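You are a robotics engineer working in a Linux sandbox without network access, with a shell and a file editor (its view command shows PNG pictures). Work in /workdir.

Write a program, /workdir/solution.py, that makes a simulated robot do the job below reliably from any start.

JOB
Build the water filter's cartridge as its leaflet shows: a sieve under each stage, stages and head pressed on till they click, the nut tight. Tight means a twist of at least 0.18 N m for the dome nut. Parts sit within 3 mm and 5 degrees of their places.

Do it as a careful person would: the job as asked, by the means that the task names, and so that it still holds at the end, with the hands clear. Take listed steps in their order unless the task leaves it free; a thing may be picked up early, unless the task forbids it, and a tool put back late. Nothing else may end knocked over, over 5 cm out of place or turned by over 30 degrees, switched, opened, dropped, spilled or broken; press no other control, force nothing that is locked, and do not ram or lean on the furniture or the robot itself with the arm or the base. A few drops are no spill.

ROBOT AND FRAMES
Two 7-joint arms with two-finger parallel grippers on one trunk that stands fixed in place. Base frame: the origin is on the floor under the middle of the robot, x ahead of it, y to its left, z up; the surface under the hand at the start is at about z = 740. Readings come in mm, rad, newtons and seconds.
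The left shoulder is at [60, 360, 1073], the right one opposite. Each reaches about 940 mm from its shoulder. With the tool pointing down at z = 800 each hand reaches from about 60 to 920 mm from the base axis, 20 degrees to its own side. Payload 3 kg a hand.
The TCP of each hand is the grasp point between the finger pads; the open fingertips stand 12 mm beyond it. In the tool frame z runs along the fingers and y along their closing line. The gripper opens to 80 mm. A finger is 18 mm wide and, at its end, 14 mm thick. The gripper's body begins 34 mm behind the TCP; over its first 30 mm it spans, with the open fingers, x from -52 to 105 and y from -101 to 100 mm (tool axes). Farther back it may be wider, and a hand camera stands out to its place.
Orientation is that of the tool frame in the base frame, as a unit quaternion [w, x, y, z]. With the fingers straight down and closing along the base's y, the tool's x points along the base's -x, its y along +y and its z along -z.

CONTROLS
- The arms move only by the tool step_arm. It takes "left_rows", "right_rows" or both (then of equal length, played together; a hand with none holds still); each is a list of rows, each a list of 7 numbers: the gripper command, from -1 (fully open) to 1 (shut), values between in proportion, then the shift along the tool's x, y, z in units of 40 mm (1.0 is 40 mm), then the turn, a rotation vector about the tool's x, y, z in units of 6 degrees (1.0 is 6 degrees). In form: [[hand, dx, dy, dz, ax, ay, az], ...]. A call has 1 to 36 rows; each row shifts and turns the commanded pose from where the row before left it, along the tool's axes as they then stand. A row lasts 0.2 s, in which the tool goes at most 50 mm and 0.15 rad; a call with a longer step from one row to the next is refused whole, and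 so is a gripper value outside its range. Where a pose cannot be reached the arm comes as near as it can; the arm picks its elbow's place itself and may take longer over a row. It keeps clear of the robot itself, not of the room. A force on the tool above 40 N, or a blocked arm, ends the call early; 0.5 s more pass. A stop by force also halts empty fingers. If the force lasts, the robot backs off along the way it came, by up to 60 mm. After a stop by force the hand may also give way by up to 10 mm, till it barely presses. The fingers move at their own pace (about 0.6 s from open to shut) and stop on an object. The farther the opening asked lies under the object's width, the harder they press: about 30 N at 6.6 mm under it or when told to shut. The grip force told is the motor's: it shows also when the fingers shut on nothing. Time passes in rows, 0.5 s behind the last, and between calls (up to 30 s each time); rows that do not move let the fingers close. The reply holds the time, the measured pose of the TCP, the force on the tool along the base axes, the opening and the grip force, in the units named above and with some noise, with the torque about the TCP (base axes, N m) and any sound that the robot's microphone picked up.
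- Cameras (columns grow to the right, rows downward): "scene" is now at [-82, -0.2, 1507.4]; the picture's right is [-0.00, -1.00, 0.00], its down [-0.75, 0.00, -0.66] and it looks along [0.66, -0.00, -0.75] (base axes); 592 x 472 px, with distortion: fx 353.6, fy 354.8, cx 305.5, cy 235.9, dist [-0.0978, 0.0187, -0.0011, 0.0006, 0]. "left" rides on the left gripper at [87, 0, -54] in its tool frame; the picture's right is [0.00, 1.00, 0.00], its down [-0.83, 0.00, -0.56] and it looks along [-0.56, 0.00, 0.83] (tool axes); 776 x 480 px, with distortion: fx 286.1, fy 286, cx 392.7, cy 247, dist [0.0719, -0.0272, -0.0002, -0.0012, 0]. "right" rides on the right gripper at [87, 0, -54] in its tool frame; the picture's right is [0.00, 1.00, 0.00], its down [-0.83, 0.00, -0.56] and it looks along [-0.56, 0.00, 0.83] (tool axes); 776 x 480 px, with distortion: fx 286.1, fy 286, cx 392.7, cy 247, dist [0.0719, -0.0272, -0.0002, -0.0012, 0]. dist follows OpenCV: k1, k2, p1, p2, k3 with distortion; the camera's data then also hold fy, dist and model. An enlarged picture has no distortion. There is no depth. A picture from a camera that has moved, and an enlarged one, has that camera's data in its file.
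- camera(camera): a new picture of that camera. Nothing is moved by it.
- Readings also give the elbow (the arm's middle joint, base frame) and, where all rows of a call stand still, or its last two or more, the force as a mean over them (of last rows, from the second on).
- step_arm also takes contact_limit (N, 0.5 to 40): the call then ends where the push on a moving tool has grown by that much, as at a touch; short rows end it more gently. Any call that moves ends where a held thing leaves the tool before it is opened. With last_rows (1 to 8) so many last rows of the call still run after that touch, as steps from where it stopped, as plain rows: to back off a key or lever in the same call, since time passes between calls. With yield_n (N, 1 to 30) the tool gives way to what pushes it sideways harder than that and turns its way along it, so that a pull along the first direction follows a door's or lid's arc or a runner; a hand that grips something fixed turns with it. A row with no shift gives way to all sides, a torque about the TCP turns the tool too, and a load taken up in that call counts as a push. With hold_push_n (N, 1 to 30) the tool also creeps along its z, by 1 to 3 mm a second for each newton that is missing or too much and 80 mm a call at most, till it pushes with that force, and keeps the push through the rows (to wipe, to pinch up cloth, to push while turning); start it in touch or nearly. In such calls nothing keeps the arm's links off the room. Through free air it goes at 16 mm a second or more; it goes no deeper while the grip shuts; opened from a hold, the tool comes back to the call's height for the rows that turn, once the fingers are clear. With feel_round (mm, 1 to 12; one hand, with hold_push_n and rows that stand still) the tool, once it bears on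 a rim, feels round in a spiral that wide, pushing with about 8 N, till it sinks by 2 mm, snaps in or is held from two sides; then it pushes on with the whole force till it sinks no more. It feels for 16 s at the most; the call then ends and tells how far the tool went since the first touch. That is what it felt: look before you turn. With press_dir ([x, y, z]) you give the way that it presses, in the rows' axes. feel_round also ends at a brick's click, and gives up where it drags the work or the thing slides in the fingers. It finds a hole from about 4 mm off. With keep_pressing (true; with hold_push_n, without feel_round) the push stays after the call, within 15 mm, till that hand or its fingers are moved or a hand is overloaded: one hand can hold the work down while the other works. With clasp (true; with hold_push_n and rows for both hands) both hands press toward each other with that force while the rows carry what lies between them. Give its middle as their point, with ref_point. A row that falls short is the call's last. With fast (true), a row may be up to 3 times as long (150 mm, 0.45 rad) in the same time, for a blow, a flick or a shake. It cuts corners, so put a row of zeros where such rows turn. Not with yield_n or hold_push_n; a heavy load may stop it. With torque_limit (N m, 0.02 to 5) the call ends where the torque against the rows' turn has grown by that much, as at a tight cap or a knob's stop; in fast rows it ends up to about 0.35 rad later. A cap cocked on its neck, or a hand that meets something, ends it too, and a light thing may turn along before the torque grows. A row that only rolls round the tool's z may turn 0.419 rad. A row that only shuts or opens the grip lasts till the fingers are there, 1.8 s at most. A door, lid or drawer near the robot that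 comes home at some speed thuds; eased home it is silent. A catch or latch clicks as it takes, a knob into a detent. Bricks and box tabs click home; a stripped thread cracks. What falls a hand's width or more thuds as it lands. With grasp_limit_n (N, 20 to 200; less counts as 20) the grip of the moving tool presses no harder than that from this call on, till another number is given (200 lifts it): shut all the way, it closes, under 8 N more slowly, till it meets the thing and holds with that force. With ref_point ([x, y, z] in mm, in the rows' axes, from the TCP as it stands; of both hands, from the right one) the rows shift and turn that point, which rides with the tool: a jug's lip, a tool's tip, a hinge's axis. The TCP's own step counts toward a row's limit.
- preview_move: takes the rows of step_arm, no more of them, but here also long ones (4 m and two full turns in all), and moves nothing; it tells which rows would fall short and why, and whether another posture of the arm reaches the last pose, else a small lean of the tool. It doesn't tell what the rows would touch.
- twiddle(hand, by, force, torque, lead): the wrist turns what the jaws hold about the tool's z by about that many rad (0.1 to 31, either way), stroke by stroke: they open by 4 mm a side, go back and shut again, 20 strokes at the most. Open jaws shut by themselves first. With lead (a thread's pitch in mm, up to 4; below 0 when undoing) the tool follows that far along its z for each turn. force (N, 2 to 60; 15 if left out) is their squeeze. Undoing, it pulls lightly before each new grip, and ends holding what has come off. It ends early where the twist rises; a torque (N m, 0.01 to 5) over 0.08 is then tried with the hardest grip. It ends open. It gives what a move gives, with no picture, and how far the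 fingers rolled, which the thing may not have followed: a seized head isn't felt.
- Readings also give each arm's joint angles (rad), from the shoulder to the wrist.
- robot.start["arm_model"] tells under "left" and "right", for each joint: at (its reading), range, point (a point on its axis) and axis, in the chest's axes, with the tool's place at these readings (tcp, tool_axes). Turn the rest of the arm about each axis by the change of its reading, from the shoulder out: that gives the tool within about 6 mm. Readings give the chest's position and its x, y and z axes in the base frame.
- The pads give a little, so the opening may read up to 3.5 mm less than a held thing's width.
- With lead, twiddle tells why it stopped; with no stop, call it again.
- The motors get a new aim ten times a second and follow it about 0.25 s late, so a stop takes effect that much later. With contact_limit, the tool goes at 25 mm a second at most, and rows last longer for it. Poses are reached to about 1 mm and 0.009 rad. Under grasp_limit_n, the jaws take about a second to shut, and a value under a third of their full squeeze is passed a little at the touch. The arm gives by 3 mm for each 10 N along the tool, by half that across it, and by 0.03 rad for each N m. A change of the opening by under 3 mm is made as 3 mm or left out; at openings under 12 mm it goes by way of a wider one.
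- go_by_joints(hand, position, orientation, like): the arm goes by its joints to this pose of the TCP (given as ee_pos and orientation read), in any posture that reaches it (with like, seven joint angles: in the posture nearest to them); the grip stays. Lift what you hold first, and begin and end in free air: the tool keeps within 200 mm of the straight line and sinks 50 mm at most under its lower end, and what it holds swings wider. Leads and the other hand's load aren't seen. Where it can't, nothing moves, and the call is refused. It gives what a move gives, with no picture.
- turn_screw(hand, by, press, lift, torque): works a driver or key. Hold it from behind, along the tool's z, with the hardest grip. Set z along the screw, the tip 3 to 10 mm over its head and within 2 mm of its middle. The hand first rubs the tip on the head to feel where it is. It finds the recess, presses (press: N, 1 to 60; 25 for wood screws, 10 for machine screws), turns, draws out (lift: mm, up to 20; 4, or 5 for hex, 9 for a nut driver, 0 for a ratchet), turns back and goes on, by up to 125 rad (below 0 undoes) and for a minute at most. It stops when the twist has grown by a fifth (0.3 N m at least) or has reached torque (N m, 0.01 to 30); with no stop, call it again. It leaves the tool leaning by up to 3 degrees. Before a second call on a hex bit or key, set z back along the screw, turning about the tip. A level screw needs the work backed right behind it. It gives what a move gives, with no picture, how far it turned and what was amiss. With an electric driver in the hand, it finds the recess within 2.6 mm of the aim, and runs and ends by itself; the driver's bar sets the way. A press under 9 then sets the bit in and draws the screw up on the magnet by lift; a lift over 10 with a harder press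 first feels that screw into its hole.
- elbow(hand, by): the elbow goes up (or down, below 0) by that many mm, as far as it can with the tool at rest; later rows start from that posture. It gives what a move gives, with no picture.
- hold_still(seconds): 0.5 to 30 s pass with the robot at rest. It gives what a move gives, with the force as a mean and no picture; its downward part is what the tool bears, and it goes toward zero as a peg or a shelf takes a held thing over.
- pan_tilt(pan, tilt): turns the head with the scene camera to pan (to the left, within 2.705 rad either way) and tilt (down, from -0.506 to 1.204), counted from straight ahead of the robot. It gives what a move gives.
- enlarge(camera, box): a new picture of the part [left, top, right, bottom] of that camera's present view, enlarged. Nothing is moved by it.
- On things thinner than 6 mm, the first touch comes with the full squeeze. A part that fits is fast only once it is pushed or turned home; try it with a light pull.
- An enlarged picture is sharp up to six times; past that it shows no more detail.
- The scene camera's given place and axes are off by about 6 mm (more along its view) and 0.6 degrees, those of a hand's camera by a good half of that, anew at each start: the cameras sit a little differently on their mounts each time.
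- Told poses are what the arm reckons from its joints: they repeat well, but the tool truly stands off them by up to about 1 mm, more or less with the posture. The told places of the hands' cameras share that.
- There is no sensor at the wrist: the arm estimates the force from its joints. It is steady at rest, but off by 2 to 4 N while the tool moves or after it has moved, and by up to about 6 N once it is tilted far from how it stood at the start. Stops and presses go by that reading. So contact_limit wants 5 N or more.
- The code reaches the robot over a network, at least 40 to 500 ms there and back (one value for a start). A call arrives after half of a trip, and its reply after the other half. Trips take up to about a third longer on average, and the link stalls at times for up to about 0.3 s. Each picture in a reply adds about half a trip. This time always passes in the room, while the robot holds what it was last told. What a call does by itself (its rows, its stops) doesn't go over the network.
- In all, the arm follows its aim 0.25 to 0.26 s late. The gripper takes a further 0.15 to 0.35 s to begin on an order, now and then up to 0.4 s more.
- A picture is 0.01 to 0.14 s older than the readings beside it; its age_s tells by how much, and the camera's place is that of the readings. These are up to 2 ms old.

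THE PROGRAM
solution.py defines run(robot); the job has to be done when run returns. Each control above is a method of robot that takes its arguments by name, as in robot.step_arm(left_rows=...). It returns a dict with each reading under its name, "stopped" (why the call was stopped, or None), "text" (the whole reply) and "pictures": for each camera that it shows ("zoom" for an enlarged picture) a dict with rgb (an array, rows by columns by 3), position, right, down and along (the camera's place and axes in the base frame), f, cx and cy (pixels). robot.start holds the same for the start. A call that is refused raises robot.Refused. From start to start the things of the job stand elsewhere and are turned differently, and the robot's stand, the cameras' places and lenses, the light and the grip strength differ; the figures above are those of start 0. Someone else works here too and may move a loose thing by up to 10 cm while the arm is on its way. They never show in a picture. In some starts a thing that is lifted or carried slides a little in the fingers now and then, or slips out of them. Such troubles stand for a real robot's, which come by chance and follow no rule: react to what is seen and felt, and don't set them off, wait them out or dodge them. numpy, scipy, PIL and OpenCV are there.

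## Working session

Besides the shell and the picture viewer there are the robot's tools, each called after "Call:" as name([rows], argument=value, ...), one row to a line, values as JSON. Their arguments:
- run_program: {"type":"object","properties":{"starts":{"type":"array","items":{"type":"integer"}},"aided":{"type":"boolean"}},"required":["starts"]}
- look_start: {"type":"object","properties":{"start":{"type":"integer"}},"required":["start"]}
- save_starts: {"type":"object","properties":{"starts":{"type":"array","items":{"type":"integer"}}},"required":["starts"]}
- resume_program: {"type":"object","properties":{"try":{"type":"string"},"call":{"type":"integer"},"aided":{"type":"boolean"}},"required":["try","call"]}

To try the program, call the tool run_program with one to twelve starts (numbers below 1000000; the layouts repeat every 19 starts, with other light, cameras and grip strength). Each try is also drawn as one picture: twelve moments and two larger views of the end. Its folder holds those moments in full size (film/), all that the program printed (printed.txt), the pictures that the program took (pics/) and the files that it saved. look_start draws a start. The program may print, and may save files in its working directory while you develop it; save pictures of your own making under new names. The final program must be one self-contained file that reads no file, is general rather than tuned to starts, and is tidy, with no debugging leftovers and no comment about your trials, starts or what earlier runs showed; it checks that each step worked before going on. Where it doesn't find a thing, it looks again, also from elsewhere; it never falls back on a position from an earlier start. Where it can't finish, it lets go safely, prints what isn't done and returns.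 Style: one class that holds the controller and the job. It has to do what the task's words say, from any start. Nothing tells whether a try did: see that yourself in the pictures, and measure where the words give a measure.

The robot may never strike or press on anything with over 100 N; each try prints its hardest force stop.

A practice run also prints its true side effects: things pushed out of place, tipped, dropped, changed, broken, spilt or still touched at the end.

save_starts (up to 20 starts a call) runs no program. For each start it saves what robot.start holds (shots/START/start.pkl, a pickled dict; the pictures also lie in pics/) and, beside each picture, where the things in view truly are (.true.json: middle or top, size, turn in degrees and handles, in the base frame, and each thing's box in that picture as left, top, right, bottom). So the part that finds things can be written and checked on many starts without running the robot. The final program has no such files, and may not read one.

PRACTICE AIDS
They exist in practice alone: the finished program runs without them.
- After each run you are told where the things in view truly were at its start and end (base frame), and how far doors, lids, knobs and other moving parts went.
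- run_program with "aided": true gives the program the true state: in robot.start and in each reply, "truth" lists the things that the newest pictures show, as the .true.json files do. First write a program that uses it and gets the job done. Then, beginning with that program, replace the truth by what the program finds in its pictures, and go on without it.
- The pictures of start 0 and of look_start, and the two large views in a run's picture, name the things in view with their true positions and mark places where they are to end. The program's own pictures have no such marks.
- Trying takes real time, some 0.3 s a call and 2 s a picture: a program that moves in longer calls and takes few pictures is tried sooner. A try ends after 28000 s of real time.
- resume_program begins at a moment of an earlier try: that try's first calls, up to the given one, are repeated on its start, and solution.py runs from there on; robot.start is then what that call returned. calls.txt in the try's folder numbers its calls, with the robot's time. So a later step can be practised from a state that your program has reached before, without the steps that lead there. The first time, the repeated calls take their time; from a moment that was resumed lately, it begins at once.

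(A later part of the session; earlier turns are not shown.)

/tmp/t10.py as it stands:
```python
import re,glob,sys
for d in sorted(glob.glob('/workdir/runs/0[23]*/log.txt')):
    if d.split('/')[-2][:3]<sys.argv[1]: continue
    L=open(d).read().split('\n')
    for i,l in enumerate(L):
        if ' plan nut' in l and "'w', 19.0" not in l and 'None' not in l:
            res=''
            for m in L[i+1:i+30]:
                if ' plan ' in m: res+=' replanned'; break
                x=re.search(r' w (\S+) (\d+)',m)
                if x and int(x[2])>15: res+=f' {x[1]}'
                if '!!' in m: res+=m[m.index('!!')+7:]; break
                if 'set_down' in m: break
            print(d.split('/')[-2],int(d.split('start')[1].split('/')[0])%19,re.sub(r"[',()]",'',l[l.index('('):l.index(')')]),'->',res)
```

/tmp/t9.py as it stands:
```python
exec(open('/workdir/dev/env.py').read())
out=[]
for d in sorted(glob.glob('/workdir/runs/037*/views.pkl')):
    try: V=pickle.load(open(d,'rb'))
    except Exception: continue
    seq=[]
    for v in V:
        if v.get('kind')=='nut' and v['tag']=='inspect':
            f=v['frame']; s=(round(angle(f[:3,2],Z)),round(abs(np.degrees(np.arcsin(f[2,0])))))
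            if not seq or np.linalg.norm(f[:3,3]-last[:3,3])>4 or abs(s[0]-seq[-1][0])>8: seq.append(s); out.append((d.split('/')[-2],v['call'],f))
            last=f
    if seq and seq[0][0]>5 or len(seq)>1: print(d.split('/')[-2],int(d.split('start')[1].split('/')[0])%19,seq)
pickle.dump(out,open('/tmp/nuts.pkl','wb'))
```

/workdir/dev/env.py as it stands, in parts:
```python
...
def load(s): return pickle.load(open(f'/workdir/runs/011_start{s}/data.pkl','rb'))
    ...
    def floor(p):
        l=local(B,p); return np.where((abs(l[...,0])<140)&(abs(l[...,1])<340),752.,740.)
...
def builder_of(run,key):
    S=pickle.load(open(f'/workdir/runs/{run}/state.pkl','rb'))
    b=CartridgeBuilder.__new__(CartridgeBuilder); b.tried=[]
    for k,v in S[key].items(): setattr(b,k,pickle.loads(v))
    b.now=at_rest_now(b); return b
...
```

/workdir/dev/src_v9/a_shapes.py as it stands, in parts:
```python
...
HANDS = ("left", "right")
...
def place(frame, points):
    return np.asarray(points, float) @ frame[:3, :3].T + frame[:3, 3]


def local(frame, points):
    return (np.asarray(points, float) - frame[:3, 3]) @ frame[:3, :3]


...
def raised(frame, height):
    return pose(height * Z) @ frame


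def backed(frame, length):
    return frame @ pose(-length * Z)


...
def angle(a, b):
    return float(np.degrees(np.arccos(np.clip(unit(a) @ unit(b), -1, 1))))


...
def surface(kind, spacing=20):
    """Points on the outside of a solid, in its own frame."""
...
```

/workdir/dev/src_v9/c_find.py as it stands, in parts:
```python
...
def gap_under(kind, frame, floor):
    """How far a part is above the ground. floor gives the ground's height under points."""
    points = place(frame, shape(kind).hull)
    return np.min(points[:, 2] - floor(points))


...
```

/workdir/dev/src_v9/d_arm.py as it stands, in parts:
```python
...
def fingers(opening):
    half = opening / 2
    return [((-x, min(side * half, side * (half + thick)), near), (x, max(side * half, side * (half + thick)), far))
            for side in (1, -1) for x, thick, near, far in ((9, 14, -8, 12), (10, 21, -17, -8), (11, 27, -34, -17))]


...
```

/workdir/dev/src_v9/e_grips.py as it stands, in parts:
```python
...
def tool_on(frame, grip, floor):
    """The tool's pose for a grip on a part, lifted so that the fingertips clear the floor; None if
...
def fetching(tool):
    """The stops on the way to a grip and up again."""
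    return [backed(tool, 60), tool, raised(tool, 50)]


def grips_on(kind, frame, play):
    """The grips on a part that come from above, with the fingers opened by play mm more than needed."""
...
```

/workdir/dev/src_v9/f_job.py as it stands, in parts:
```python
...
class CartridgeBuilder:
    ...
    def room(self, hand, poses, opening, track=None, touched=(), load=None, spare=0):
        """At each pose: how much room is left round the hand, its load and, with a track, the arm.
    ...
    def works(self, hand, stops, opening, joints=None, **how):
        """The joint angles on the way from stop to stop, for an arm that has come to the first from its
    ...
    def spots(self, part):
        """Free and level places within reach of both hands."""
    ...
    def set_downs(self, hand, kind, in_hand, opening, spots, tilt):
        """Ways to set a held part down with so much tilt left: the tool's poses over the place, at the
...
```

Call:
run_program(starts=[245,125,283,302,211,230,137,143,144,146,147,151])

```text
start 245: the program ran to its end; ended at 1201 s after 597 calls; force stops 0; side effects: none; picture: runs/037_start245/film.png
truly, at the start (base frame, mm): sieve disc middle [690.0, 77.0, 758.0], turned -86.0 degrees; sieve disc middle [679.0, 161.0, 758.0], turned -86.0 degrees; sieve disc middle [603.0, 101.0, 758.0], turned -86.0 degrees; sieve disc middle [527.0, 174.0, 753.0], turned -133.0 degrees; rubber seal middle [629.0, -188.0, 762.0], turned -86.0 degrees; ceramic dome middle [721.0, -329.0, 774.0], turned 88.0 degrees; clay bead stage middle [821.0, -372.0, 775.0], turned 89.0 degrees; sand stage middle [636.0, 304.0, 770.0], turned -107.0 degrees; zeolite stage middle [843.0, -266.0, 775.0], turned 68.0 degrees; carbon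 stage middle [788.0, 128.0, 775.0], turned 118.0 degrees; cartridge head middle [480.0, 93.0, 760.0], turned -178.0 degrees; dome nut middle [887.0, -192.0, 749.0], turned -94.0 degrees; mineral stone cage middle [704.0, -47.0, 784.0], turned -86.0 degrees; syrup stand leaflet middle [961.0, 197.0, 873.0], turned -86.0 degrees; filter parts board middle [704.0, -47.0, 750.0], turned -86.0 degrees
truly, at the end (base frame, mm): sieve disc middle [704.0, -48.0, 808.0], turned -4.0 degrees; sieve disc middle [705.0, -49.0, 879.0], turned -103.0 degrees; sieve disc middle [705.0, -48.0, 844.0], turned -94.0 degrees; sieve disc middle [705.0, -49.0, 914.0], turned -131.0 degrees; rubber seal middle [705.0, -48.0, 974.0], turned -88.0 degrees; ceramic dome middle [704.0, -48.0, 999.0], turned 112.0 degrees; clay bead stage middle [705.0, -48.0, 829.0], turned 101.0 degrees; sand stage middle [705.0, -48.0, 864.0], turned -52.0 degrees; zeolite stage middle [705.0, -48.0, 899.0], turned 92.0 degrees; carbon stage middle [705.0, -48.0, 934.0], turned 100.0 degrees; cartridge head middle [705.0, -48.0, 988.0], turned 72.0 degrees; dome nut middle [705.0, -48.0, 1032.0], turned 123.0 degrees
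Setback: there is no clear way for the left arm.
Setback: the nut left the hand.
Setback: the nut left the hand.
The cartridge is built.

start 125: the program ran to its end; ended at 977 s after 497 calls; force stops 0; side effects: none; picture: runs/037_start125/film.png
truly, at the start (base frame, mm): sieve disc middle [657.0, 61.0, 758.0], turned -88.0 degrees; sieve disc middle [671.0, 132.0, 758.0], turned -10.0 degrees; sieve disc middle [495.0, 138.0, 747.0], turned -140.0 degrees; sieve disc middle [570.0, 160.0, 758.0], turned 172.0 degrees; rubber seal middle [588.0, -202.0, 762.0], turned -88.0 degrees; ceramic dome middle [785.0, 2.0, 774.0], turned 168.0 degrees; clay bead stage middle [515.0, -283.0, 769.0], turned 106.0 degrees; sand stage middle [804.0, -99.0, 775.0], turned 92.0 degrees; zeolite stage middle [665.0, -383.0, 775.0], turned 78.0 degrees; carbon stage middle [691.0, 263.0, 775.0], turned -47.0 degrees; cartridge head middle [673.0, -189.0, 793.0], turned -88.0 degrees; dome nut middle [782.0, -417.0, 753.0], turned 95.0 degrees; mineral stone cage middle [667.0, -64.0, 784.0], turned -88.0 degrees; filter parts board middle [667.0, -64.0, 750.0], turned -88.0 degrees; filter cartridge leaflet middle [950.0, -277.0, 873.0], turned -88.0 degrees; syrup stand leaflet middle [931.0, 172.0, 873.0], turned -88.0 degrees
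truly, at the end (base frame, mm): sieve disc middle [677.0, -60.0, 808.0], turned -61.0 degrees; sieve disc middle [677.0, -60.0, 844.0], turned -2.0 degrees; sieve disc middle [676.0, -60.0, 914.0], turned -162.0 degrees; sieve disc middle [677.0, -60.0, 879.0], turned 150.0 degrees; rubber seal middle [678.0, -60.0, 974.0], turned -97.0 degrees; ceramic dome middle [678.0, -61.0, 999.0], turned -165.0 degrees; clay bead stage middle [677.0, -60.0, 829.0], turned 128.0 degrees; sand stage middle [677.0, -60.0, 864.0], turned 87.0 degrees; zeolite stage middle [677.0, -60.0, 899.0], turned 102.0 degrees; carbon stage middle [677.0, -60.0, 934.0], turned -69.0 degrees; cartridge head middle [677.0, -60.0, 988.0], turned -120.0 degrees; dome nut middle [677.0, -60.0, 1032.0], turned -61.0 degrees
The cartridge is built.

start 283: the program ran to its end; ended at 1137 s after 549 calls; force stops 0; side effects: none; picture: runs/037_start283/film.png
truly, at the start (base frame, mm): sieve disc middle [690.0, 77.0, 758.0], turned -86.0 degrees; sieve disc middle [679.0, 161.0, 758.0], turned -86.0 degrees; sieve disc middle [603.0, 101.0, 758.0], turned -86.0 degrees; sieve disc middle [527.0, 174.0, 753.0], turned -133.0 degrees; rubber seal middle [629.0, -188.0, 762.0], turned -86.0 degrees; ceramic dome middle [721.0, -329.0, 774.0], turned 88.0 degrees; clay bead stage middle [821.0, -372.0, 775.0], turned 89.0 degrees; sand stage middle [636.0, 304.0, 770.0], turned -107.0 degrees; zeolite stage middle [843.0, -266.0, 775.0], turned 68.0 degrees; carbon stage middle [788.0, 128.0, 775.0], turned 118.0 degrees; cartridge head middle [480.0, 93.0, 760.0], turned -178.0 degrees; dome nut middle [887.0, -192.0, 749.0], turned -94.0 degrees; mineral stone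 cage middle [704.0, -47.0, 784.0], turned -86.0 degrees; filter parts board middle [704.0, -47.0, 750.0], turned -86.0 degrees; syrup stand leaflet middle [961.0, 197.0, 873.0], turned -86.0 degrees
truly, at the end (base frame, mm): sieve disc middle [709.0, -47.0, 808.0], turned -2.0 degrees; sieve disc middle [709.0, -49.0, 879.0], turned -110.0 degrees; sieve disc middle [709.0, -48.0, 844.0], turned -94.0 degrees; sieve disc middle [708.0, -48.0, 914.0], turned -171.0 degrees; rubber seal middle [708.0, -47.0, 974.0], turned -80.0 degrees; ceramic dome middle [708.0, -47.0, 999.0], turned 108.0 degrees; clay bead stage middle [708.0, -48.0, 829.0], turned 102.0 degrees; sand stage middle [708.0, -48.0, 864.0], turned -52.0 degrees; zeolite stage middle [708.0, -48.0, 899.0], turned 93.0 degrees; carbon stage middle [708.0, -48.0, 934.0], turned 100.0 degrees; cartridge head middle [708.0, -48.0, 988.0], turned 67.0 degrees; dome nut middle [708.0, -48.0, 1032.0], turned 108.0 degrees
Setback: there is no clear way for the left arm.
Setback: the sieve is not where it was.
Setback: the sieve left the hand.
The cartridge is built.

start 302: the program ran to its end; ended at 1984 s after 1147 calls; force stops 0; side effects: none; picture: runs/037_start302/film.png
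truly, at the start (base frame, mm): sieve disc middle [690.0, 77.0, 758.0], turned -86.0 degrees; sieve disc middle [679.0, 161.0, 758.0], turned -86.0 degrees; sieve disc middle [603.0, 101.0, 758.0], turned -86.0 degrees; sieve disc middle [527.0, 174.0, 753.0], turned -133.0 degrees; rubber seal middle [629.0, -188.0, 762.0], turned -86.0 degrees; ceramic dome middle [721.0, -329.0, 774.0], turned 88.0 degrees; clay bead stage middle [821.0, -372.0, 775.0], turned 89.0 degrees; sand stage middle [636.0, 304.0, 770.0], turned -107.0 degrees; zeolite stage middle [843.0, -266.0, 775.0], turned 68.0 degrees; carbon stage middle [788.0, 128.0, 775.0], turned 118.0 degrees; cartridge head middle [480.0, 93.0, 760.0], turned -178.0 degrees; dome nut middle [887.0, -192.0, 749.0], turned -94.0 degrees; mineral stone cage middle [704.0, -47.0, 784.0], turned -86.0 degrees; filter parts board middle [704.0, -47.0, 750.0], turned -86.0 degrees
truly, at the end (base frame, mm): sieve disc middle [708.0, -48.0, 808.0], turned -17.0 degrees; sieve disc middle [707.0, -48.0, 879.0], turned -107.0 degrees; sieve disc middle [708.0, -47.0, 844.0], turned -88.0 degrees; sieve disc middle [707.0, -48.0, 914.0], turned -127.0 degrees; rubber seal middle [709.0, -47.0, 974.0], turned -135.0 degrees; ceramic dome middle [707.0, -47.0, 999.0], turned 108.0 degrees; clay bead stage middle [708.0, -48.0, 829.0], turned 99.0 degrees; sand stage middle [708.0, -48.0, 864.0], turned -52.0 degrees; zeolite stage middle [708.0, -48.0, 899.0], turned 91.0 degrees; carbon stage middle [708.0, -48.0, 934.0], turned 98.0 degrees; cartridge head middle [708.0, -48.0, 988.0], turned 69.0 degrees; dome nut middle [708.0, -48.0, 1032.0], turned 139.0 degrees
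Setback: there is no clear way for the left arm.
Setback: the seal left the hand.
Setback: the nut does not stand up.
Setback: the nut does not stand up.
Setback: the nut does not stand up.
Setback: the nut does not stand up.
Setback: the nut left the hand.
The cartridge is built.

start 211: the program ran to its end; ended at 1014 s after 554 calls; force stops 0; side effects: none; picture: runs/037_start211/film.png
truly, at the start (base frame, mm): sieve disc middle [498.0, -37.0, 747.0], turned 116.0 degrees; sieve disc middle [680.0, -9.0, 758.0], turned 101.0 degrees; sieve disc middle [579.0, -25.0, 758.0], turned -87.0 degrees; sieve disc middle [638.0, 159.0, 758.0], turned 55.0 degrees; rubber seal middle [601.0, -315.0, 762.0], turned -87.0 degrees; ceramic dome middle [682.0, -444.0, 774.0], turned 112.0 degrees; clay bead stage middle [802.0, -231.0, 775.0], turned -155.0 degrees; sand stage middle [762.0, -40.0, 775.0], turned 15.0 degrees; zeolite stage middle [818.0, -405.0, 775.0], turned -178.0 degrees; carbon stage middle [765.0, 130.0, 775.0], turned -144.0 degrees; cartridge head middle [685.0, -300.0, 793.0], turned -87.0 degrees; dome nut middle [856.0, -528.0, 748.0], turned 37.0 degrees; mineral stone cage middle [678.0, -175.0, 784.0], turned -87.0 degrees; filter parts board middle [678.0, -175.0, 750.0], turned -87.0 degrees; syrup stand leaflet middle [938.0, 66.0, 873.0], turned -87.0 degrees
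truly, at the end (base frame, mm): sieve disc middle [685.0, -174.0, 879.0], turned 97.0 degrees; sieve disc middle [685.0, -174.0, 808.0], turned -17.0 degrees; sieve disc middle [685.0, -175.0, 844.0], turned -130.0 degrees; sieve disc middle [684.0, -174.0, 914.0], turned 25.0 degrees; rubber seal middle [684.0, -174.0, 974.0], turned -88.0 degrees; ceramic dome middle [684.0, -174.0, 999.0], turned 141.0 degrees; clay bead stage middle [685.0, -175.0, 829.0], turned -153.0 degrees; sand stage middle [685.0, -175.0, 864.0], turned 1.0 degrees; zeolite stage middle [685.0, -175.0, 899.0], turned -162.0 degrees; carbon stage middle [685.0, -175.0, 934.0], turned 38.0 degrees; cartridge head middle [685.0, -175.0, 988.0], turned -76.0 degrees; dome nut middle [685.0, -175.0, 1032.0], turned -67.0 degrees
Setback: the head left the hand.
Setback: the head is not where it was.
The cartridge is built.

start 230: the program ran to its end; ended at 986 s after 508 calls; force stops 0; side effects: none; picture: runs/037_start230/film.png
truly, at the start (base frame, mm): sieve disc middle [498.0, -37.0, 747.0], turned 116.0 degrees; sieve disc middle [680.0, -9.0, 758.0], turned 101.0 degrees; sieve disc middle [579.0, -25.0, 758.0], turned -87.0 degrees; sieve disc middle [638.0, 159.0, 758.0], turned 55.0 degrees; rubber seal middle [601.0, -315.0, 762.0], turned -87.0 degrees; ceramic dome middle [682.0, -444.0, 774.0], turned 112.0 degrees; clay bead stage middle [802.0, -231.0, 775.0], turned -155.0 degrees; sand stage middle [762.0, -40.0, 775.0], turned 15.0 degrees; zeolite stage middle [818.0, -405.0, 775.0], turned -178.0 degrees; carbon stage middle [765.0, 130.0, 775.0], turned -144.0 degrees; cartridge head middle [685.0, -300.0, 793.0], turned -87.0 degrees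; dome nut middle [856.0, -528.0, 748.0], turned 37.0 degrees; mineral stone cage middle [678.0, -175.0, 784.0], turned -87.0 degrees; filter parts board middle [678.0, -175.0, 750.0], turned -87.0 degrees
truly, at the end (base frame, mm): sieve disc middle [681.0, -176.0, 879.0], turned 101.0 degrees; sieve disc middle [682.0, -176.0, 808.0], turned -17.0 degrees; sieve disc middle [681.0, -176.0, 844.0], turned -129.0 degrees; sieve disc middle [681.0, -176.0, 914.0], turned 26.0 degrees; rubber seal middle [682.0, -177.0, 974.0], turned -90.0 degrees; ceramic dome middle [681.0, -177.0, 999.0], turned 138.0 degrees; clay bead stage middle [682.0, -176.0, 829.0], turned -153.0 degrees; sand stage middle [682.0, -176.0, 864.0], turned 1.0 degrees; zeolite stage middle [682.0, -176.0, 899.0], turned -162.0 degrees; carbon stage middle [682.0, -176.0, 934.0], turned 38.0 degrees; cartridge head middle [682.0, -176.0, 988.0], turned -119.0 degrees; dome nut middle [682.0, -176.0, 1032.0], turned -106.0 degrees
The cartridge is built.

start 137: the program ran to its end; ended at 936 s after 511 calls; force stops 0; side effects: none; picture: runs/037_start137/film.png
truly, at the start (base frame, mm): sieve disc middle [650.0, 60.0, 758.0], turned -94.0 degrees; sieve disc middle [652.0, 146.0, 758.0], turned -94.0 degrees; sieve disc middle [397.0, 16.0, 747.0], turned -171.0 degrees; sieve disc middle [543.0, 201.0, 758.0], turned 153.0 degrees; rubber seal middle [550.0, -193.0, 762.0], turned -94.0 degrees; ceramic dome middle [727.0, -444.0, 762.0], turned -82.0 degrees; clay bead stage middle [591.0, -352.0, 775.0], turned -49.0 degrees; sand stage middle [779.0, -34.0, 775.0], turned -2.0 degrees; zeolite stage middle [722.0, -198.0, 775.0], turned -143.0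 degrees; carbon stage middle [735.0, 139.0, 775.0], turned -100.0 degrees; cartridge head middle [389.0, -287.0, 760.0], turned 76.0 degrees; dome nut middle [456.0, -288.0, 748.0], turned -138.0 degrees; mineral stone cage middle [646.0, -65.0, 784.0], turned -94.0 degrees; filter parts board middle [646.0, -65.0, 750.0], turned -94.0 degrees
truly, at the end (base frame, mm): sieve disc middle [650.0, -63.0, 808.0], turned -33.0 degrees; sieve disc middle [650.0, -64.0, 844.0], turned 38.0 degrees; sieve disc middle [650.0, -63.0, 879.0], turned 171.0 degrees; sieve disc middle [649.0, -64.0, 914.0], turned 131.0 degrees; rubber seal middle [650.0, -63.0, 974.0], turned -88.0 degrees; ceramic dome middle [650.0, -63.0, 999.0], turned -56.0 degrees; clay bead stage middle [650.0, -63.0, 829.0], turned -23.0 degrees; sand stage middle [650.0, -63.0, 864.0], turned 55.0 degrees; zeolite stage middle [650.0, -63.0, 899.0], turned -132.0 degrees; carbon stage middle [650.0, -63.0, 934.0], turned -122.0 degrees; cartridge head middle [650.0, -63.0, 988.0], turned 160.0 degrees; dome nut middle [650.0, -63.0, 1032.0], turned -61.0 degrees
The cartridge is built.

start 143: the program ran to its end; ended at 918 s after 521 calls; force stops 0; side effects: none; picture: runs/037_start143/film.png
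truly, at the start (base frame, mm): sieve disc middle [627.0, 139.0, 758.0], turned -90.0 degrees; sieve disc middle [623.0, 224.0, 758.0], turned -90.0 degrees; sieve disc middle [543.0, 169.0, 758.0], turned -90.0 degrees; sieve disc middle [748.0, 128.0, 758.0], turned 94.0 degrees; rubber seal middle [547.0, -121.0, 762.0], turned -90.0 degrees; ceramic dome middle [497.0, -219.0, 774.0], turned -161.0 degrees; clay bead stage middle [588.0, -224.0, 775.0], turned 62.0 degrees; sand stage middle [463.0, 293.0, 763.0], turned -86.0 degrees; zeolite stage middle [748.0, -62.0, 775.0], turned -48.0 degrees; carbon stage middle [595.0, 350.0, 775.0], turned 20.0 degrees; cartridge head middle [632.0, -111.0, 793.0], turned -90.0 degrees; dome nut middle [601.0, -366.0, 748.0], turned -10.0 degrees; filter cartridge leaflet middle [910.0, -233.0, 873.0], turned -89.0 degrees; mineral stone cage middle [632.0, 14.0, 784.0], turned -90.0 degrees; filter parts board middle [632.0, 14.0, 750.0], turned -90.0 degrees
truly, at the end (base frame, mm): sieve disc middle [637.0, 13.0, 808.0], turned -67.0 degrees; sieve disc middle [636.0, 14.0, 914.0], turned -93.0 degrees; sieve disc middle [637.0, 12.0, 879.0], turned -107.0 degrees; sieve disc middle [637.0, 13.0, 844.0], turned 62.0 degrees; rubber seal middle [637.0, 14.0, 974.0], turned -88.0 degrees; ceramic dome middle [637.0, 14.0, 999.0], turned -145.0 degrees; clay bead stage middle [637.0, 14.0, 829.0], turned 81.0 degrees; sand stage middle [637.0, 14.0, 864.0], turned -103.0 degrees; zeolite stage middle [637.0, 14.0, 899.0], turned -17.0 degrees; carbon stage middle [637.0, 14.0, 934.0], turned -12.0 degrees; cartridge head middle [637.0, 14.0, 988.0], turned -103.0 degrees; dome nut middle [637.0, 14.0, 1032.0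], turned -77.0 degrees
The cartridge is built.

start 144: the program ran to its end; ended at 1115 s after 616 calls; force stops 0; side effects: none; picture: runs/037_start144/film.png
truly, at the start (base frame, mm): sieve disc middle [657.0, 61.0, 758.0], turned -88.0 degrees; sieve disc middle [671.0, 132.0, 758.0], turned -10.0 degrees; sieve disc middle [495.0, 138.0, 747.0], turned -140.0 degrees; sieve disc middle [570.0, 160.0, 758.0], turned 172.0 degrees; rubber seal middle [588.0, -202.0, 762.0], turned -88.0 degrees; ceramic dome middle [785.0, 2.0, 774.0], turned 168.0 degrees; clay bead stage middle [515.0, -283.0, 769.0], turned 106.0 degrees; sand stage middle [804.0, -99.0, 775.0], turned 92.0 degrees; zeolite stage middle [665.0, -383.0, 775.0], turned 78.0 degrees; carbon stage middle [691.0, 263.0, 775.0], turned -47.0 degrees; cartridge head middle [673.0, -189.0, 793.0], turned -88.0 degrees; dome nut middle [782.0, -417.0, 753.0], turned 95.0 degrees; mineral stone cage middle [667.0, -64.0, 784.0], turned -88.0 degrees; filter parts board middle [667.0, -64.0, 750.0], turned -88.0 degrees; filter cartridge leaflet middle [950.0, -277.0, 873.0], turned -88.0 degrees; syrup stand leaflet middle [931.0, 172.0, 873.0], turned -88.0 degrees
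truly, at the end (base frame, mm): sieve disc middle [680.0, -60.0, 808.0], turned -64.0 degrees; sieve disc middle [681.0, -60.0, 844.0], turned -2.0 degrees; sieve disc middle [679.0, -60.0, 914.0], turned -161.0 degrees; sieve disc middle [680.0, -60.0, 879.0], turned 151.0 degrees; rubber seal middle [681.0, -60.0, 974.0], turned -98.0 degrees; ceramic dome middle [680.0, -60.0, 999.0], turned 99.0 degrees; clay bead stage middle [680.0, -60.0, 829.0], turned 129.0 degrees; sand stage middle [680.0, -60.0, 864.0], turned 87.0 degrees; zeolite stage middle [680.0, -60.0, 899.0], turned 101.0 degrees; carbon stage middle [680.0, -60.0, 934.0], turned -69.0 degrees; cartridge head middle [680.0, -60.0, 988.0], turned -120.0 degrees; dome nut middle [680.0, -60.0, 1032.0], turned -66.0 degrees
Setback: the dome left the hand.
Setback: the zeolite stage left the hand.
Setback: the nut left the hand.
Setback: the nut is not where it was.
The cartridge is built.

start 146: the program ran to its end; ended at 1007 s after 487 calls; force stops 0; side effects: none; picture: runs/037_start146/film.png
truly, at the start (base frame, mm): sieve disc middle [694.0, 134.0, 758.0], turned -96.0 degrees; sieve disc middle [697.0, 220.0, 758.0], turned -96.0 degrees; sieve disc middle [628.0, 167.0, 758.0], turned -16.0 degrees; sieve disc middle [571.0, 313.0, 757.0], turned 106.0 degrees; rubber seal middle [588.0, -116.0, 762.0], turned -96.0 degrees; ceramic dome middle [807.0, -126.0, 774.0], turned -92.0 degrees; clay bead stage middle [699.0, -357.0, 769.0], turned 60.0 degrees; sand stage middle [668.0, 401.0, 768.0], turned -177.0 degrees; zeolite stage middle [806.0, -2.0, 775.0], turned 170.0 degrees; carbon stage middle [779.0, 339.0, 775.0], turned -83.0 degrees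; cartridge head middle [469.0, -116.0, 760.0], turned -175.0 degrees; dome nut middle [620.0, -276.0, 762.0], turned -75.0 degrees; mineral stone cage middle [686.0, 10.0, 784.0], turned -96.0 degrees; filter parts board middle [686.0, 10.0, 750.0], turned -96.0 degrees
truly, at the end (base frame, mm): sieve disc middle [689.0, 10.0, 808.0], turned -59.0 degrees; sieve disc middle [689.0, 9.0, 879.0], turned -125.0 degrees; sieve disc middle [688.0, 10.0, 844.0], turned -31.0 degrees; sieve disc middle [689.0, 10.0, 914.0], turned -67.0 degrees; rubber seal middle [690.0, 10.0, 974.0], turned -96.0 degrees; ceramic dome middle [689.0, 10.0, 999.0], turned -47.0 degrees; clay bead stage middle [689.0, 10.0, 829.0], turned 7.0 degrees; sand stage middle [689.0, 10.0, 864.0], turned 72.0 degrees; zeolite stage middle [689.0, 10.0, 899.0], turned -162.0 degrees; carbon stage middle [689.0, 10.0, 934.0], turned -113.0 degrees; cartridge head middle [689.0, 10.0, 988.0], turned -159.0 degrees; dome nut middle [689.0, 10.0, 1032.0], turned 130.0 degrees
The cartridge is built.

start 147: the program ran to its end; ended at 976 s after 480 calls; force stops 0; side effects: none; picture: runs/037_start147/film.png
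truly, at the start (base frame, mm): sieve disc middle [626.0, 135.0, 758.0], turned -91.0 degrees; sieve disc middle [623.0, 220.0, 758.0], turned -91.0 degrees; sieve disc middle [378.0, 72.0, 747.0], turned -20.0 degrees; sieve disc middle [502.0, 259.0, 758.0], turned -6.0 degrees; rubber seal middle [540.0, -123.0, 762.0], turned -91.0 degrees; ceramic dome middle [595.0, -304.0, 774.0], turned 126.0 degrees; clay bead stage middle [701.0, -305.0, 775.0], turned -151.0 degrees; sand stage middle [730.0, 136.0, 775.0], turned 113.0 degrees; zeolite stage middle [740.0, -193.0, 775.0], turned 34.0 degrees; carbon stage middle [717.0, 398.0, 769.0], turned -167.0 degrees; cartridge head middle [463.0, -133.0, 765.0], turned 40.0 degrees; dome nut middle [678.0, -112.0, 762.0], turned 158.0 degrees; filter cartridge leaflet middle [897.0, -216.0, 873.0], turned -93.0 degrees; mineral stone cage middle [628.0, 10.0, 784.0], turned -91.0 degrees; filter parts board middle [628.0, 10.0, 750.0], turned -91.0 degrees
truly, at the end (base frame, mm): sieve disc middle [630.0, 10.0, 879.0], turned -61.0 degrees; sieve disc middle [630.0, 10.0, 808.0], turned -112.0 degrees; sieve disc middle [630.0, 9.0, 844.0], turned -6.0 degrees; sieve disc middle [629.0, 10.0, 914.0], turned -23.0 degrees; rubber seal middle [631.0, 9.0, 974.0], turned -82.0 degrees; ceramic dome middle [630.0, 10.0, 999.0], turned 155.0 degrees; clay bead stage middle [630.0, 10.0, 829.0], turned -118.0 degrees; sand stage middle [630.0, 10.0, 864.0], turned 96.0 degrees; zeolite stage middle [630.0, 10.0, 899.0], turned 51.0 degrees; carbon stage middle [630.0, 10.0, 934.0], turned 92.0 degrees; cartridge head middle [630.0, 10.0, 988.0], turned -73.0 degrees; dome nut middle [630.0, 10.0, 1032.0], turned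 -53.0 degrees
The cartridge is built.

start 151: the program ran to its end; ended at 1078 s after 491 calls; force stops 0; side effects: none; picture: runs/037_start151/film.png
truly, at the start (base frame, mm): sieve disc middle [693.0, 74.0, 758.0], turned -96.0 degrees; sieve disc middle [698.0, 159.0, 758.0], turned -96.0 degrees; sieve disc middle [612.0, 113.0, 758.0], turned -96.0 degrees; sieve disc middle [541.0, 218.0, 747.0], turned 120.0 degrees; rubber seal middle [586.0, -176.0, 762.0], turned -96.0 degrees; ceramic dome middle [580.0, -276.0, 774.0], turned -25.0 degrees; clay bead stage middle [764.0, -286.0, 775.0], turned -105.0 degrees; sand stage middle [789.0, 124.0, 775.0], turned -96.0 degrees; zeolite stage middle [760.0, -429.0, 768.0], turned 59.0 degrees; carbon stage middle [832.0, 325.0, 769.0], turned -18.0 degrees; cartridge head middle [675.0, -205.0, 772.0], turned -14.0 degrees; dome nut middle [644.0, -405.0, 750.0], turned -21.0 degrees; mineral stone cage middle [685.0, -51.0, 784.0], turned -96.0 degrees; syrup stand leaflet middle [981.0, 144.0, 873.0], turned -96.0 degrees; filter parts board middle [685.0, -51.0, 750.0], turned -96.0 degrees
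truly, at the end (base frame, mm): sieve disc middle [689.0, -49.0, 808.0], turned -11.0 degrees; sieve disc middle [689.0, -50.0, 879.0], turned -113.0 degrees; sieve disc middle [690.0, -50.0, 844.0], turned -98.0 degrees; sieve disc middle [690.0, -50.0, 914.0], turned 72.0 degrees; rubber seal middle [690.0, -50.0, 974.0], turned -116.0 degrees; ceramic dome middle [689.0, -50.0, 999.0], turned -14.0 degrees; clay bead stage middle [689.0, -50.0, 829.0], turned -78.0 degrees; sand stage middle [689.0, -50.0, 864.0], turned -113.0 degrees; zeolite stage middle [689.0, -50.0, 899.0], turned 84.0 degrees; carbon stage middle [689.0, -50.0, 934.0], turned 32.0 degrees; cartridge head middle [689.0, -50.0, 988.0], turned -77.0 degrees; dome nut middle [689.0, -50.0, 1032.0], turned 125.0 degrees
The cartridge is built.
```

```bash
cd /workdir; cp -r src dev/src_v9; python3 /tmp/t10.py 037 | cut -c1-150; sed -i "s#runs/0\[23\]\*/views#runs/037*/views#" /tmp/t9.py; OMP_NUM_THREADS=1 python3 /tmp/t9.py
```

```text
037_start125 11 right w 4.3 open 12 lean -10 slope 7 heading -86 tilt 0 spare 0 ->  3.5 3.5
037_start137 4 right w 44.5 open 53 lean 50 slope 50 heading -210 tilt 40 spare -5 ->  38.9 38.9
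037_start143 10 right w 41.7 open 50 lean -75 slope 50 heading -100 tilt 40 spare 0 ->  40.7 40.7
037_start144 11 right w 4.3 open 12 lean -10 slope 7 heading -86 tilt 0 spare 0 ->  3.4 3.4
037_start144 11 left w 22.4 open 30 lean 0 slope 0 heading 30 tilt 120 spare -5 ->  19.8 19.8
037_start147 14 right w 4.3 open 26 lean 0 slope 1 heading -23 tilt 0 spare 0 ->  3.5 3.5
037_start151 18 right w 4.3 open 26 lean 0 slope 1 heading -21 tilt 0 spare 0 ->  3.4 3.4
037_start211 2 right w 41.6 open 50 lean -10 slope 10 heading 0 tilt 120 spare -5 ->  15.4 15.4
037_start211 2 right w 41.7 open 50 lean -80 slope 44 heading 69 tilt 120 spare 0 ->  40.6 40.6
037_start211 2 right w 41.7 open 50 lean -75 slope 48 heading 87 tilt 40 spare 0 ->  40.6 40.3
037_start230 2 right w 41.6 open 50 lean -10 slope 10 heading 0 tilt 120 spare -5 ->  16.2 15.8
037_start230 2 right w 41.7 open 50 lean -75 slope 49 heading 66 tilt 40 spare 0 ->  40.7 40.7
037_start245 17 right w 41.6 open 50 lean -20 slope 20 heading 8 tilt 120 spare -5 ->  39.7 39.6
037_start245 17 right w 41.7 open 50 lean -75 slope 48 heading 77 tilt 40 spare 0 ->  40.6 40.6
037_start245 17 right w 4.3 open 26 lean 0 slope 0 heading -252 tilt 0 spare 0 ->  3.5 3.5
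037_start283 17 right w 41.6 open 50 lean -20 slope 20 heading 8 tilt 120 spare -5 ->  39.9 39.9
037_start283 17 right w 41.7 open 50 lean -75 slope 49 heading 75 tilt 40 spare 0 ->  40.6 41.1
037_start302 17 right w 41.6 open 50 lean -20 slope 20 heading 8 tilt 120 spare -5 ->  39.6 39.6
037_start302 17 right w 41.7 open 50 lean -80 slope 44 heading 78 tilt 120 spare 0 ->  40.3 40.3
037_start302 17 right w 41.7 open 50 lean -80 slope 43 heading 90 tilt 120 spare 0 ->  40.3 40.3
037_start302 17 right w 41.7 open 50 lean -115 slope 8 heading -269 tilt 120 spare 0 ->  40.3 40.3
037_start302 17 right w 41.7 open 50 lean -115 slope 8 heading -270 tilt 120 spare 0 ->  40.7 40.7
037_start302 17 right w 41.7 open 50 lean -110 slope 13 heading -270 tilt 120 spare 0 ->  40.7 40.7
037_start302 17 right w 41.7 open 50 lean -80 slope 43 heading -269 tilt 120 spare 0 ->  40.3 40.3
037_start302 17 right w 41.7 open 50 lean -110 slope 13 heading 90 tilt 120 spare 0 ->  40.3 40.3
037_start302 17 right w 41.7 open 50 lean -80 slope 43 heading -270 tilt 120 spare 0 ->  40.3 40.3
037_start302 17 right w 41.7 open 50 lean -80 slope 44 heading -270 tilt 120 spare 0 ->  40.3 40.3
037_start302 17 right w 41.7 open 50 lean -80 slope 44 heading -269 tilt 120 spare 0 ->  40.3 40.3
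037_start302 17 right w 41.7 open 50 lean -80 slope 43 heading -270 tilt 120 spare 0 ->  40.3 40.3
037_start302 17 right w 41.7 open 50 lean -115 slope 8 heading -269 tilt 120 spare 0 ->  40.7 40.7
037_start302 17 right w 41.7 open 50 lean -115 slope 9 heading -270 tilt 120 spare 0 ->  40.3 40.3
037_start302 17 right w 41.7 open 50 lean -80 slope 43 heading 90 tilt 120 spare 0 ->  40.3 40.3
037_start302 17 right w 41.7 open 50 lean -110 slope 13 heading -269 tilt 120 spare 0 ->  40.3 40.3
037_start302 17 right w 41.7 open 50 lean -110 slope 13 heading 90 tilt 120 spare 0 ->  40.3 40.3
037_start302 17 right w 41.7 open 50 lean -80 slope 43 heading 90 tilt 120 spare 0 ->  40.3 40.3
037_start302 17 right w 41.7 open 50 lean -115 slope 8 heading -270 tilt 120 spare 0 ->  40.3 40.3
037_start302 17 right w 41.7 open 50 lean -115 slope 8 heading -270 tilt 120 spare 0 ->  40.3 40.3
037_start302 17 right w 41.7 open 50 lean -115 slope 8 heading -269 tilt 120 spare 0 ->  40.7 40.7
037_start302 17 right w 41.7 open 50 lean -115 slope 8 heading 90 tilt 120 spare 0 ->  40.3 40.3
037_start302 17 right w 41.7 open 50 lean -115 slope 8 heading 90 tilt 120 spare 0 ->  40.3 40.3
037_start302 17 right w 41.7 open 50 lean -80 slope 44 heading -270 tilt 120 spare 0 ->  40.3 40.3
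037_start302 17 right w 41.7 open 50 lean -80 slope 43 heading -270 tilt 120 spare 0 ->  40.3 40.3
037_start302 17 right w 41.7 open 50 lean -80 slope 43 heading 90 tilt 120 spare 0 ->  40.3 40.3
037_start302 17 right w 41.7 open 50 lean -115 slope 9 heading 90 tilt 120 spare 0 ->  40.7 40.7
037_start302 17 right w 41.7 open 50 lean -110 slope 13 heading 90 tilt 120 spare 0 ->  40.3 40.3
037_start302 17 right w 41.7 open 50 lean -115 slope 9 heading -269 tilt 120 spare 0 ->  40.3 40.3
037_start302 17 right w 41.7 open 50 lean -115 slope 8 heading -269 tilt 120 spare 0 ->  40.3 0.0 the nut left the hand
037_start125 11 [(18, 18), (0, 0)]
037_start137 4 [(122, 0), (1, 1)]
037_start143 10 [(123, 0), (1, 1)]
037_start144 11 [(18, 18), (0, 0), (155, 22), (1, 1), (17, 4), (1, 1)]
037_start147 14 [(0, 0), (2, 1)]
037_start151 18 [(1, 0), (0, 0)]
037_start211 2 [(123, 1), (124, 0), (123, 0), (1, 1)]
037_start230 2 [(123, 1), (124, 0), (1, 1)]
037_start245 17 [(112, 9), (123, 0), (1, 0), (1, 1), (1, 1)]
037_start283 17 [(112, 9), (124, 0), (1, 1)]
037_start302 17 [(112, 9), (124, 0), (123, 1), (1, 1)]
```

```bash
cd /workdir && cat > /tmp/t11.py <<'E'
exec(open('/workdir/dev/env.py').read())
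run='037_start302'; S=pickle.load(open(f'/workdir/runs/{run}/state.pkl','rb'))
key=[k for k,v in S.items() if len(pickle.loads(v['tower']))==12][0]
b=builder_of(run,key); part=b.loose[0]
V=[v for v in pickle.load(open(f'/workdir/runs/{run}/views.pkl','rb')) if v.get('kind')=='nut' and v['tag']=='inspect']
for v in V[2:12:3]:
    f=part.frame=v['frame']; print(v['call'],f[:3,3],round(angle(f[:3,2],Z),1),'gap',gap_under('nut',f,b.floor).round(1))
    for g in grips_on('nut',f,8):
        if g.width<40 or g.lean not in(-70,-75,-80,90,95,100): continue
        t0=backed(f@g.spot,g.sink); t=tool_on(f,g,b.floor)
        if t is None:
            tips = place(t0, surface(fingers(g.opening)[0], 7) * [[[1, 1, 1]], [[1, -1, 1]]]).reshape(-1, 3)
            t = raised(t0, max(np.max(b.floor(tips) + 1.8 - tips[:, 2]), 0)); print('  ',g.lean,round(angle(t0[:3,2],-Z)),'None',local(t,(f@g.spot)[:3,3])); continue
        ih=np.linalg.inv(t)@f
        best=[next((tl for tl in range(20,70,1) for w in b.set_downs(h,'nut',ih,51,b.spots(part),tl) if b.works(h,w,48,touched=[part])),None) for h in HANDS]
        print('  ',g.lean,round(angle(t0[:3,2],-Z)),local(t,(f@g.spot)[:3,3]),b.room('right',[t],g.opening,touched=[part]),[bool(b.works(h,fetching(t),g.opening,touched=[part])) for h in HANDS],best)
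E
OMP_NUM_THREADS=1 python3 /tmp/t11.py; grep -n "def levelled" -A32 src/c_find.py; grep -n "def grounded" -A12 src/c_find.py
```

```text
432 [ 507.18 -237.3   752.73] 124.1 gap -0.6
   90 34 None [ 4.09  0.02 10.04]
   95 29 None [ 3.4   0.02 10.11]
   100 24 None [ 2.69  0.02 10.03]
   -80 44 [-5.31 -0.02  9.49] [0.3] [True, True] [43, 43]
   -75 49 [-5.79 -0.02  9.03] [-0.13] [False, False] [38, 38]
   -70 54 [-6.16 -0.02  8.47] [-5.56] [False, False] [34, 34]
452 [ 512.75 -241.55  752.57] 122.9 gap -0.7
   -80 43 [-5.47 -0.12  9.88] [0.03] [True, True] [43, 43]
   -75 48 [-6.   -0.12  9.42] [-3.55] [False, False] [38, 38]
   -70 53 [-6.42 -0.12  8.86] [-5.2] [False, False] [34, 34]
   90 33 None [ 4.16  0.11 10.43]
   95 28 None [ 3.43  0.11 10.48]
   100 23 None [ 2.69  0.1  10.37]
473 [ 509.59 -241.33  752.22] 123.2 gap -1.1
   -80 43 None [-5.75 -0.11 10.12]
   -75 48 [-6.3  -0.11  9.63] [-0.6] [False, False] [38, 38]
   -70 53 [-6.73 -0.11  9.03] [-2.45] [False, False] [34, 34]
   90 33 None [ 4.4   0.11 10.71]
   95 28 None [ 3.65  0.1  10.79]
   100 23 None [ 2.88  0.1  10.71]
493 [ 510.66 -239.55  752.3 ] 123.1 gap -1.0
   90 33 None [ 4.3  0.1 10.6]
   95 28 None [ 3.56  0.09 10.66]
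   100 23 None [ 2.81  0.09 10.58]
   -80 43 None [-5.64 -0.1  10.02]
   -75 48 [-6.18 -0.1   9.54] [-1.96] [False, False] [38, 38]
   -70 53 [-6.61 -0.1   8.96] [-2.68] [False, False] [34, 34]
192:def levelled(view, found, expected=Z):
193-    """A find's pose. Where its axis is about the expected one, it is fitted anew with just that axis."""
194-    axis, middle = found.frame[:3, 2], pose(shape(found.kind).middle)
195-    if angle(axis, expected) > 3:
196-        return found.frame
197-    start = pose(place(found.frame, middle[:3, 3]), swing(axis, expected) @ found.frame[:3, :3])
198-    return fit(view, found.kind, start @ np.linalg.inv(middle), FINE, "XY")[0]
199-
200-
201-CELL = 2.5
202-
203-
204-def plan_of(views, height):
205-    """The colours on a level grid over the table, put together from all views."""
206-    x, y = np.mgrid[230:1050:CELL, -800:800:CELL]
207-    points = np.stack([x, y, np.full_like(x, height)], -1)
208-    seen = [colours_at(view, points) for view in views]
209-    return points, {name: np.max([colours[name] for colours in seen], 0) for name in seen[0]}
210-
211-
212-def largest_patch(mask, width):
213-    """The outline of a mask's largest patch that is wider than width mm, as (row, column) points."""
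214-    mask = cv2.morphologyEx(mask.astype(np.uint8), cv2.MORPH_OPEN, np.ones((int(width / CELL) | 1,) * 2))
215-    outlines = cv2.findContours(mask, cv2.RETR_EXTERNAL, cv2.CHAIN_APPROX_NONE)[0]
216-    if not outlines:
217-        raise RuntimeError("the table and the board are not in sight")
218-    return max(outlines, key=cv2.contourArea)[:, 0, ::-1]
219-
220-
221-def find_table(views):
222-    """The outline of the table top, as far as it shows."""
223-    points, seen = plan_of(views, TABLE)
224-    return cv2.convexHull(points[tuple(largest_patch(seen["table"] > .6, 12).T)][:, :2].astype(np.float32))
109:def grounded(view, kind, frame, floor):
110-    """A part's pose, shifted along the line of sight till it touches the ground."""
111-    middle = place(frame, shape(kind).middle)
112-    return pose(at_height(view, middle, middle[2] - gap_under(kind, frame, floor)) - middle) @ frame
113-
114-
115-def seek(view, kind, guesses, slack, tries, belief=lambda frame: 1):
116-    """Slides each guess of a part's pose to where the colours agree best, and fits the most promising
117-    ones to the edges. Gives the best find, with its pose and a mark for it (0 to 1)."""
118-    model = shape(kind)
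119-    point = place(guesses[0], model.middle)
120-    wide, tight = (window(view, point, model.reach + more, model.cell) for more in (slack + 4, 4))
121-    seen = colours_at(view, wide.points)
```

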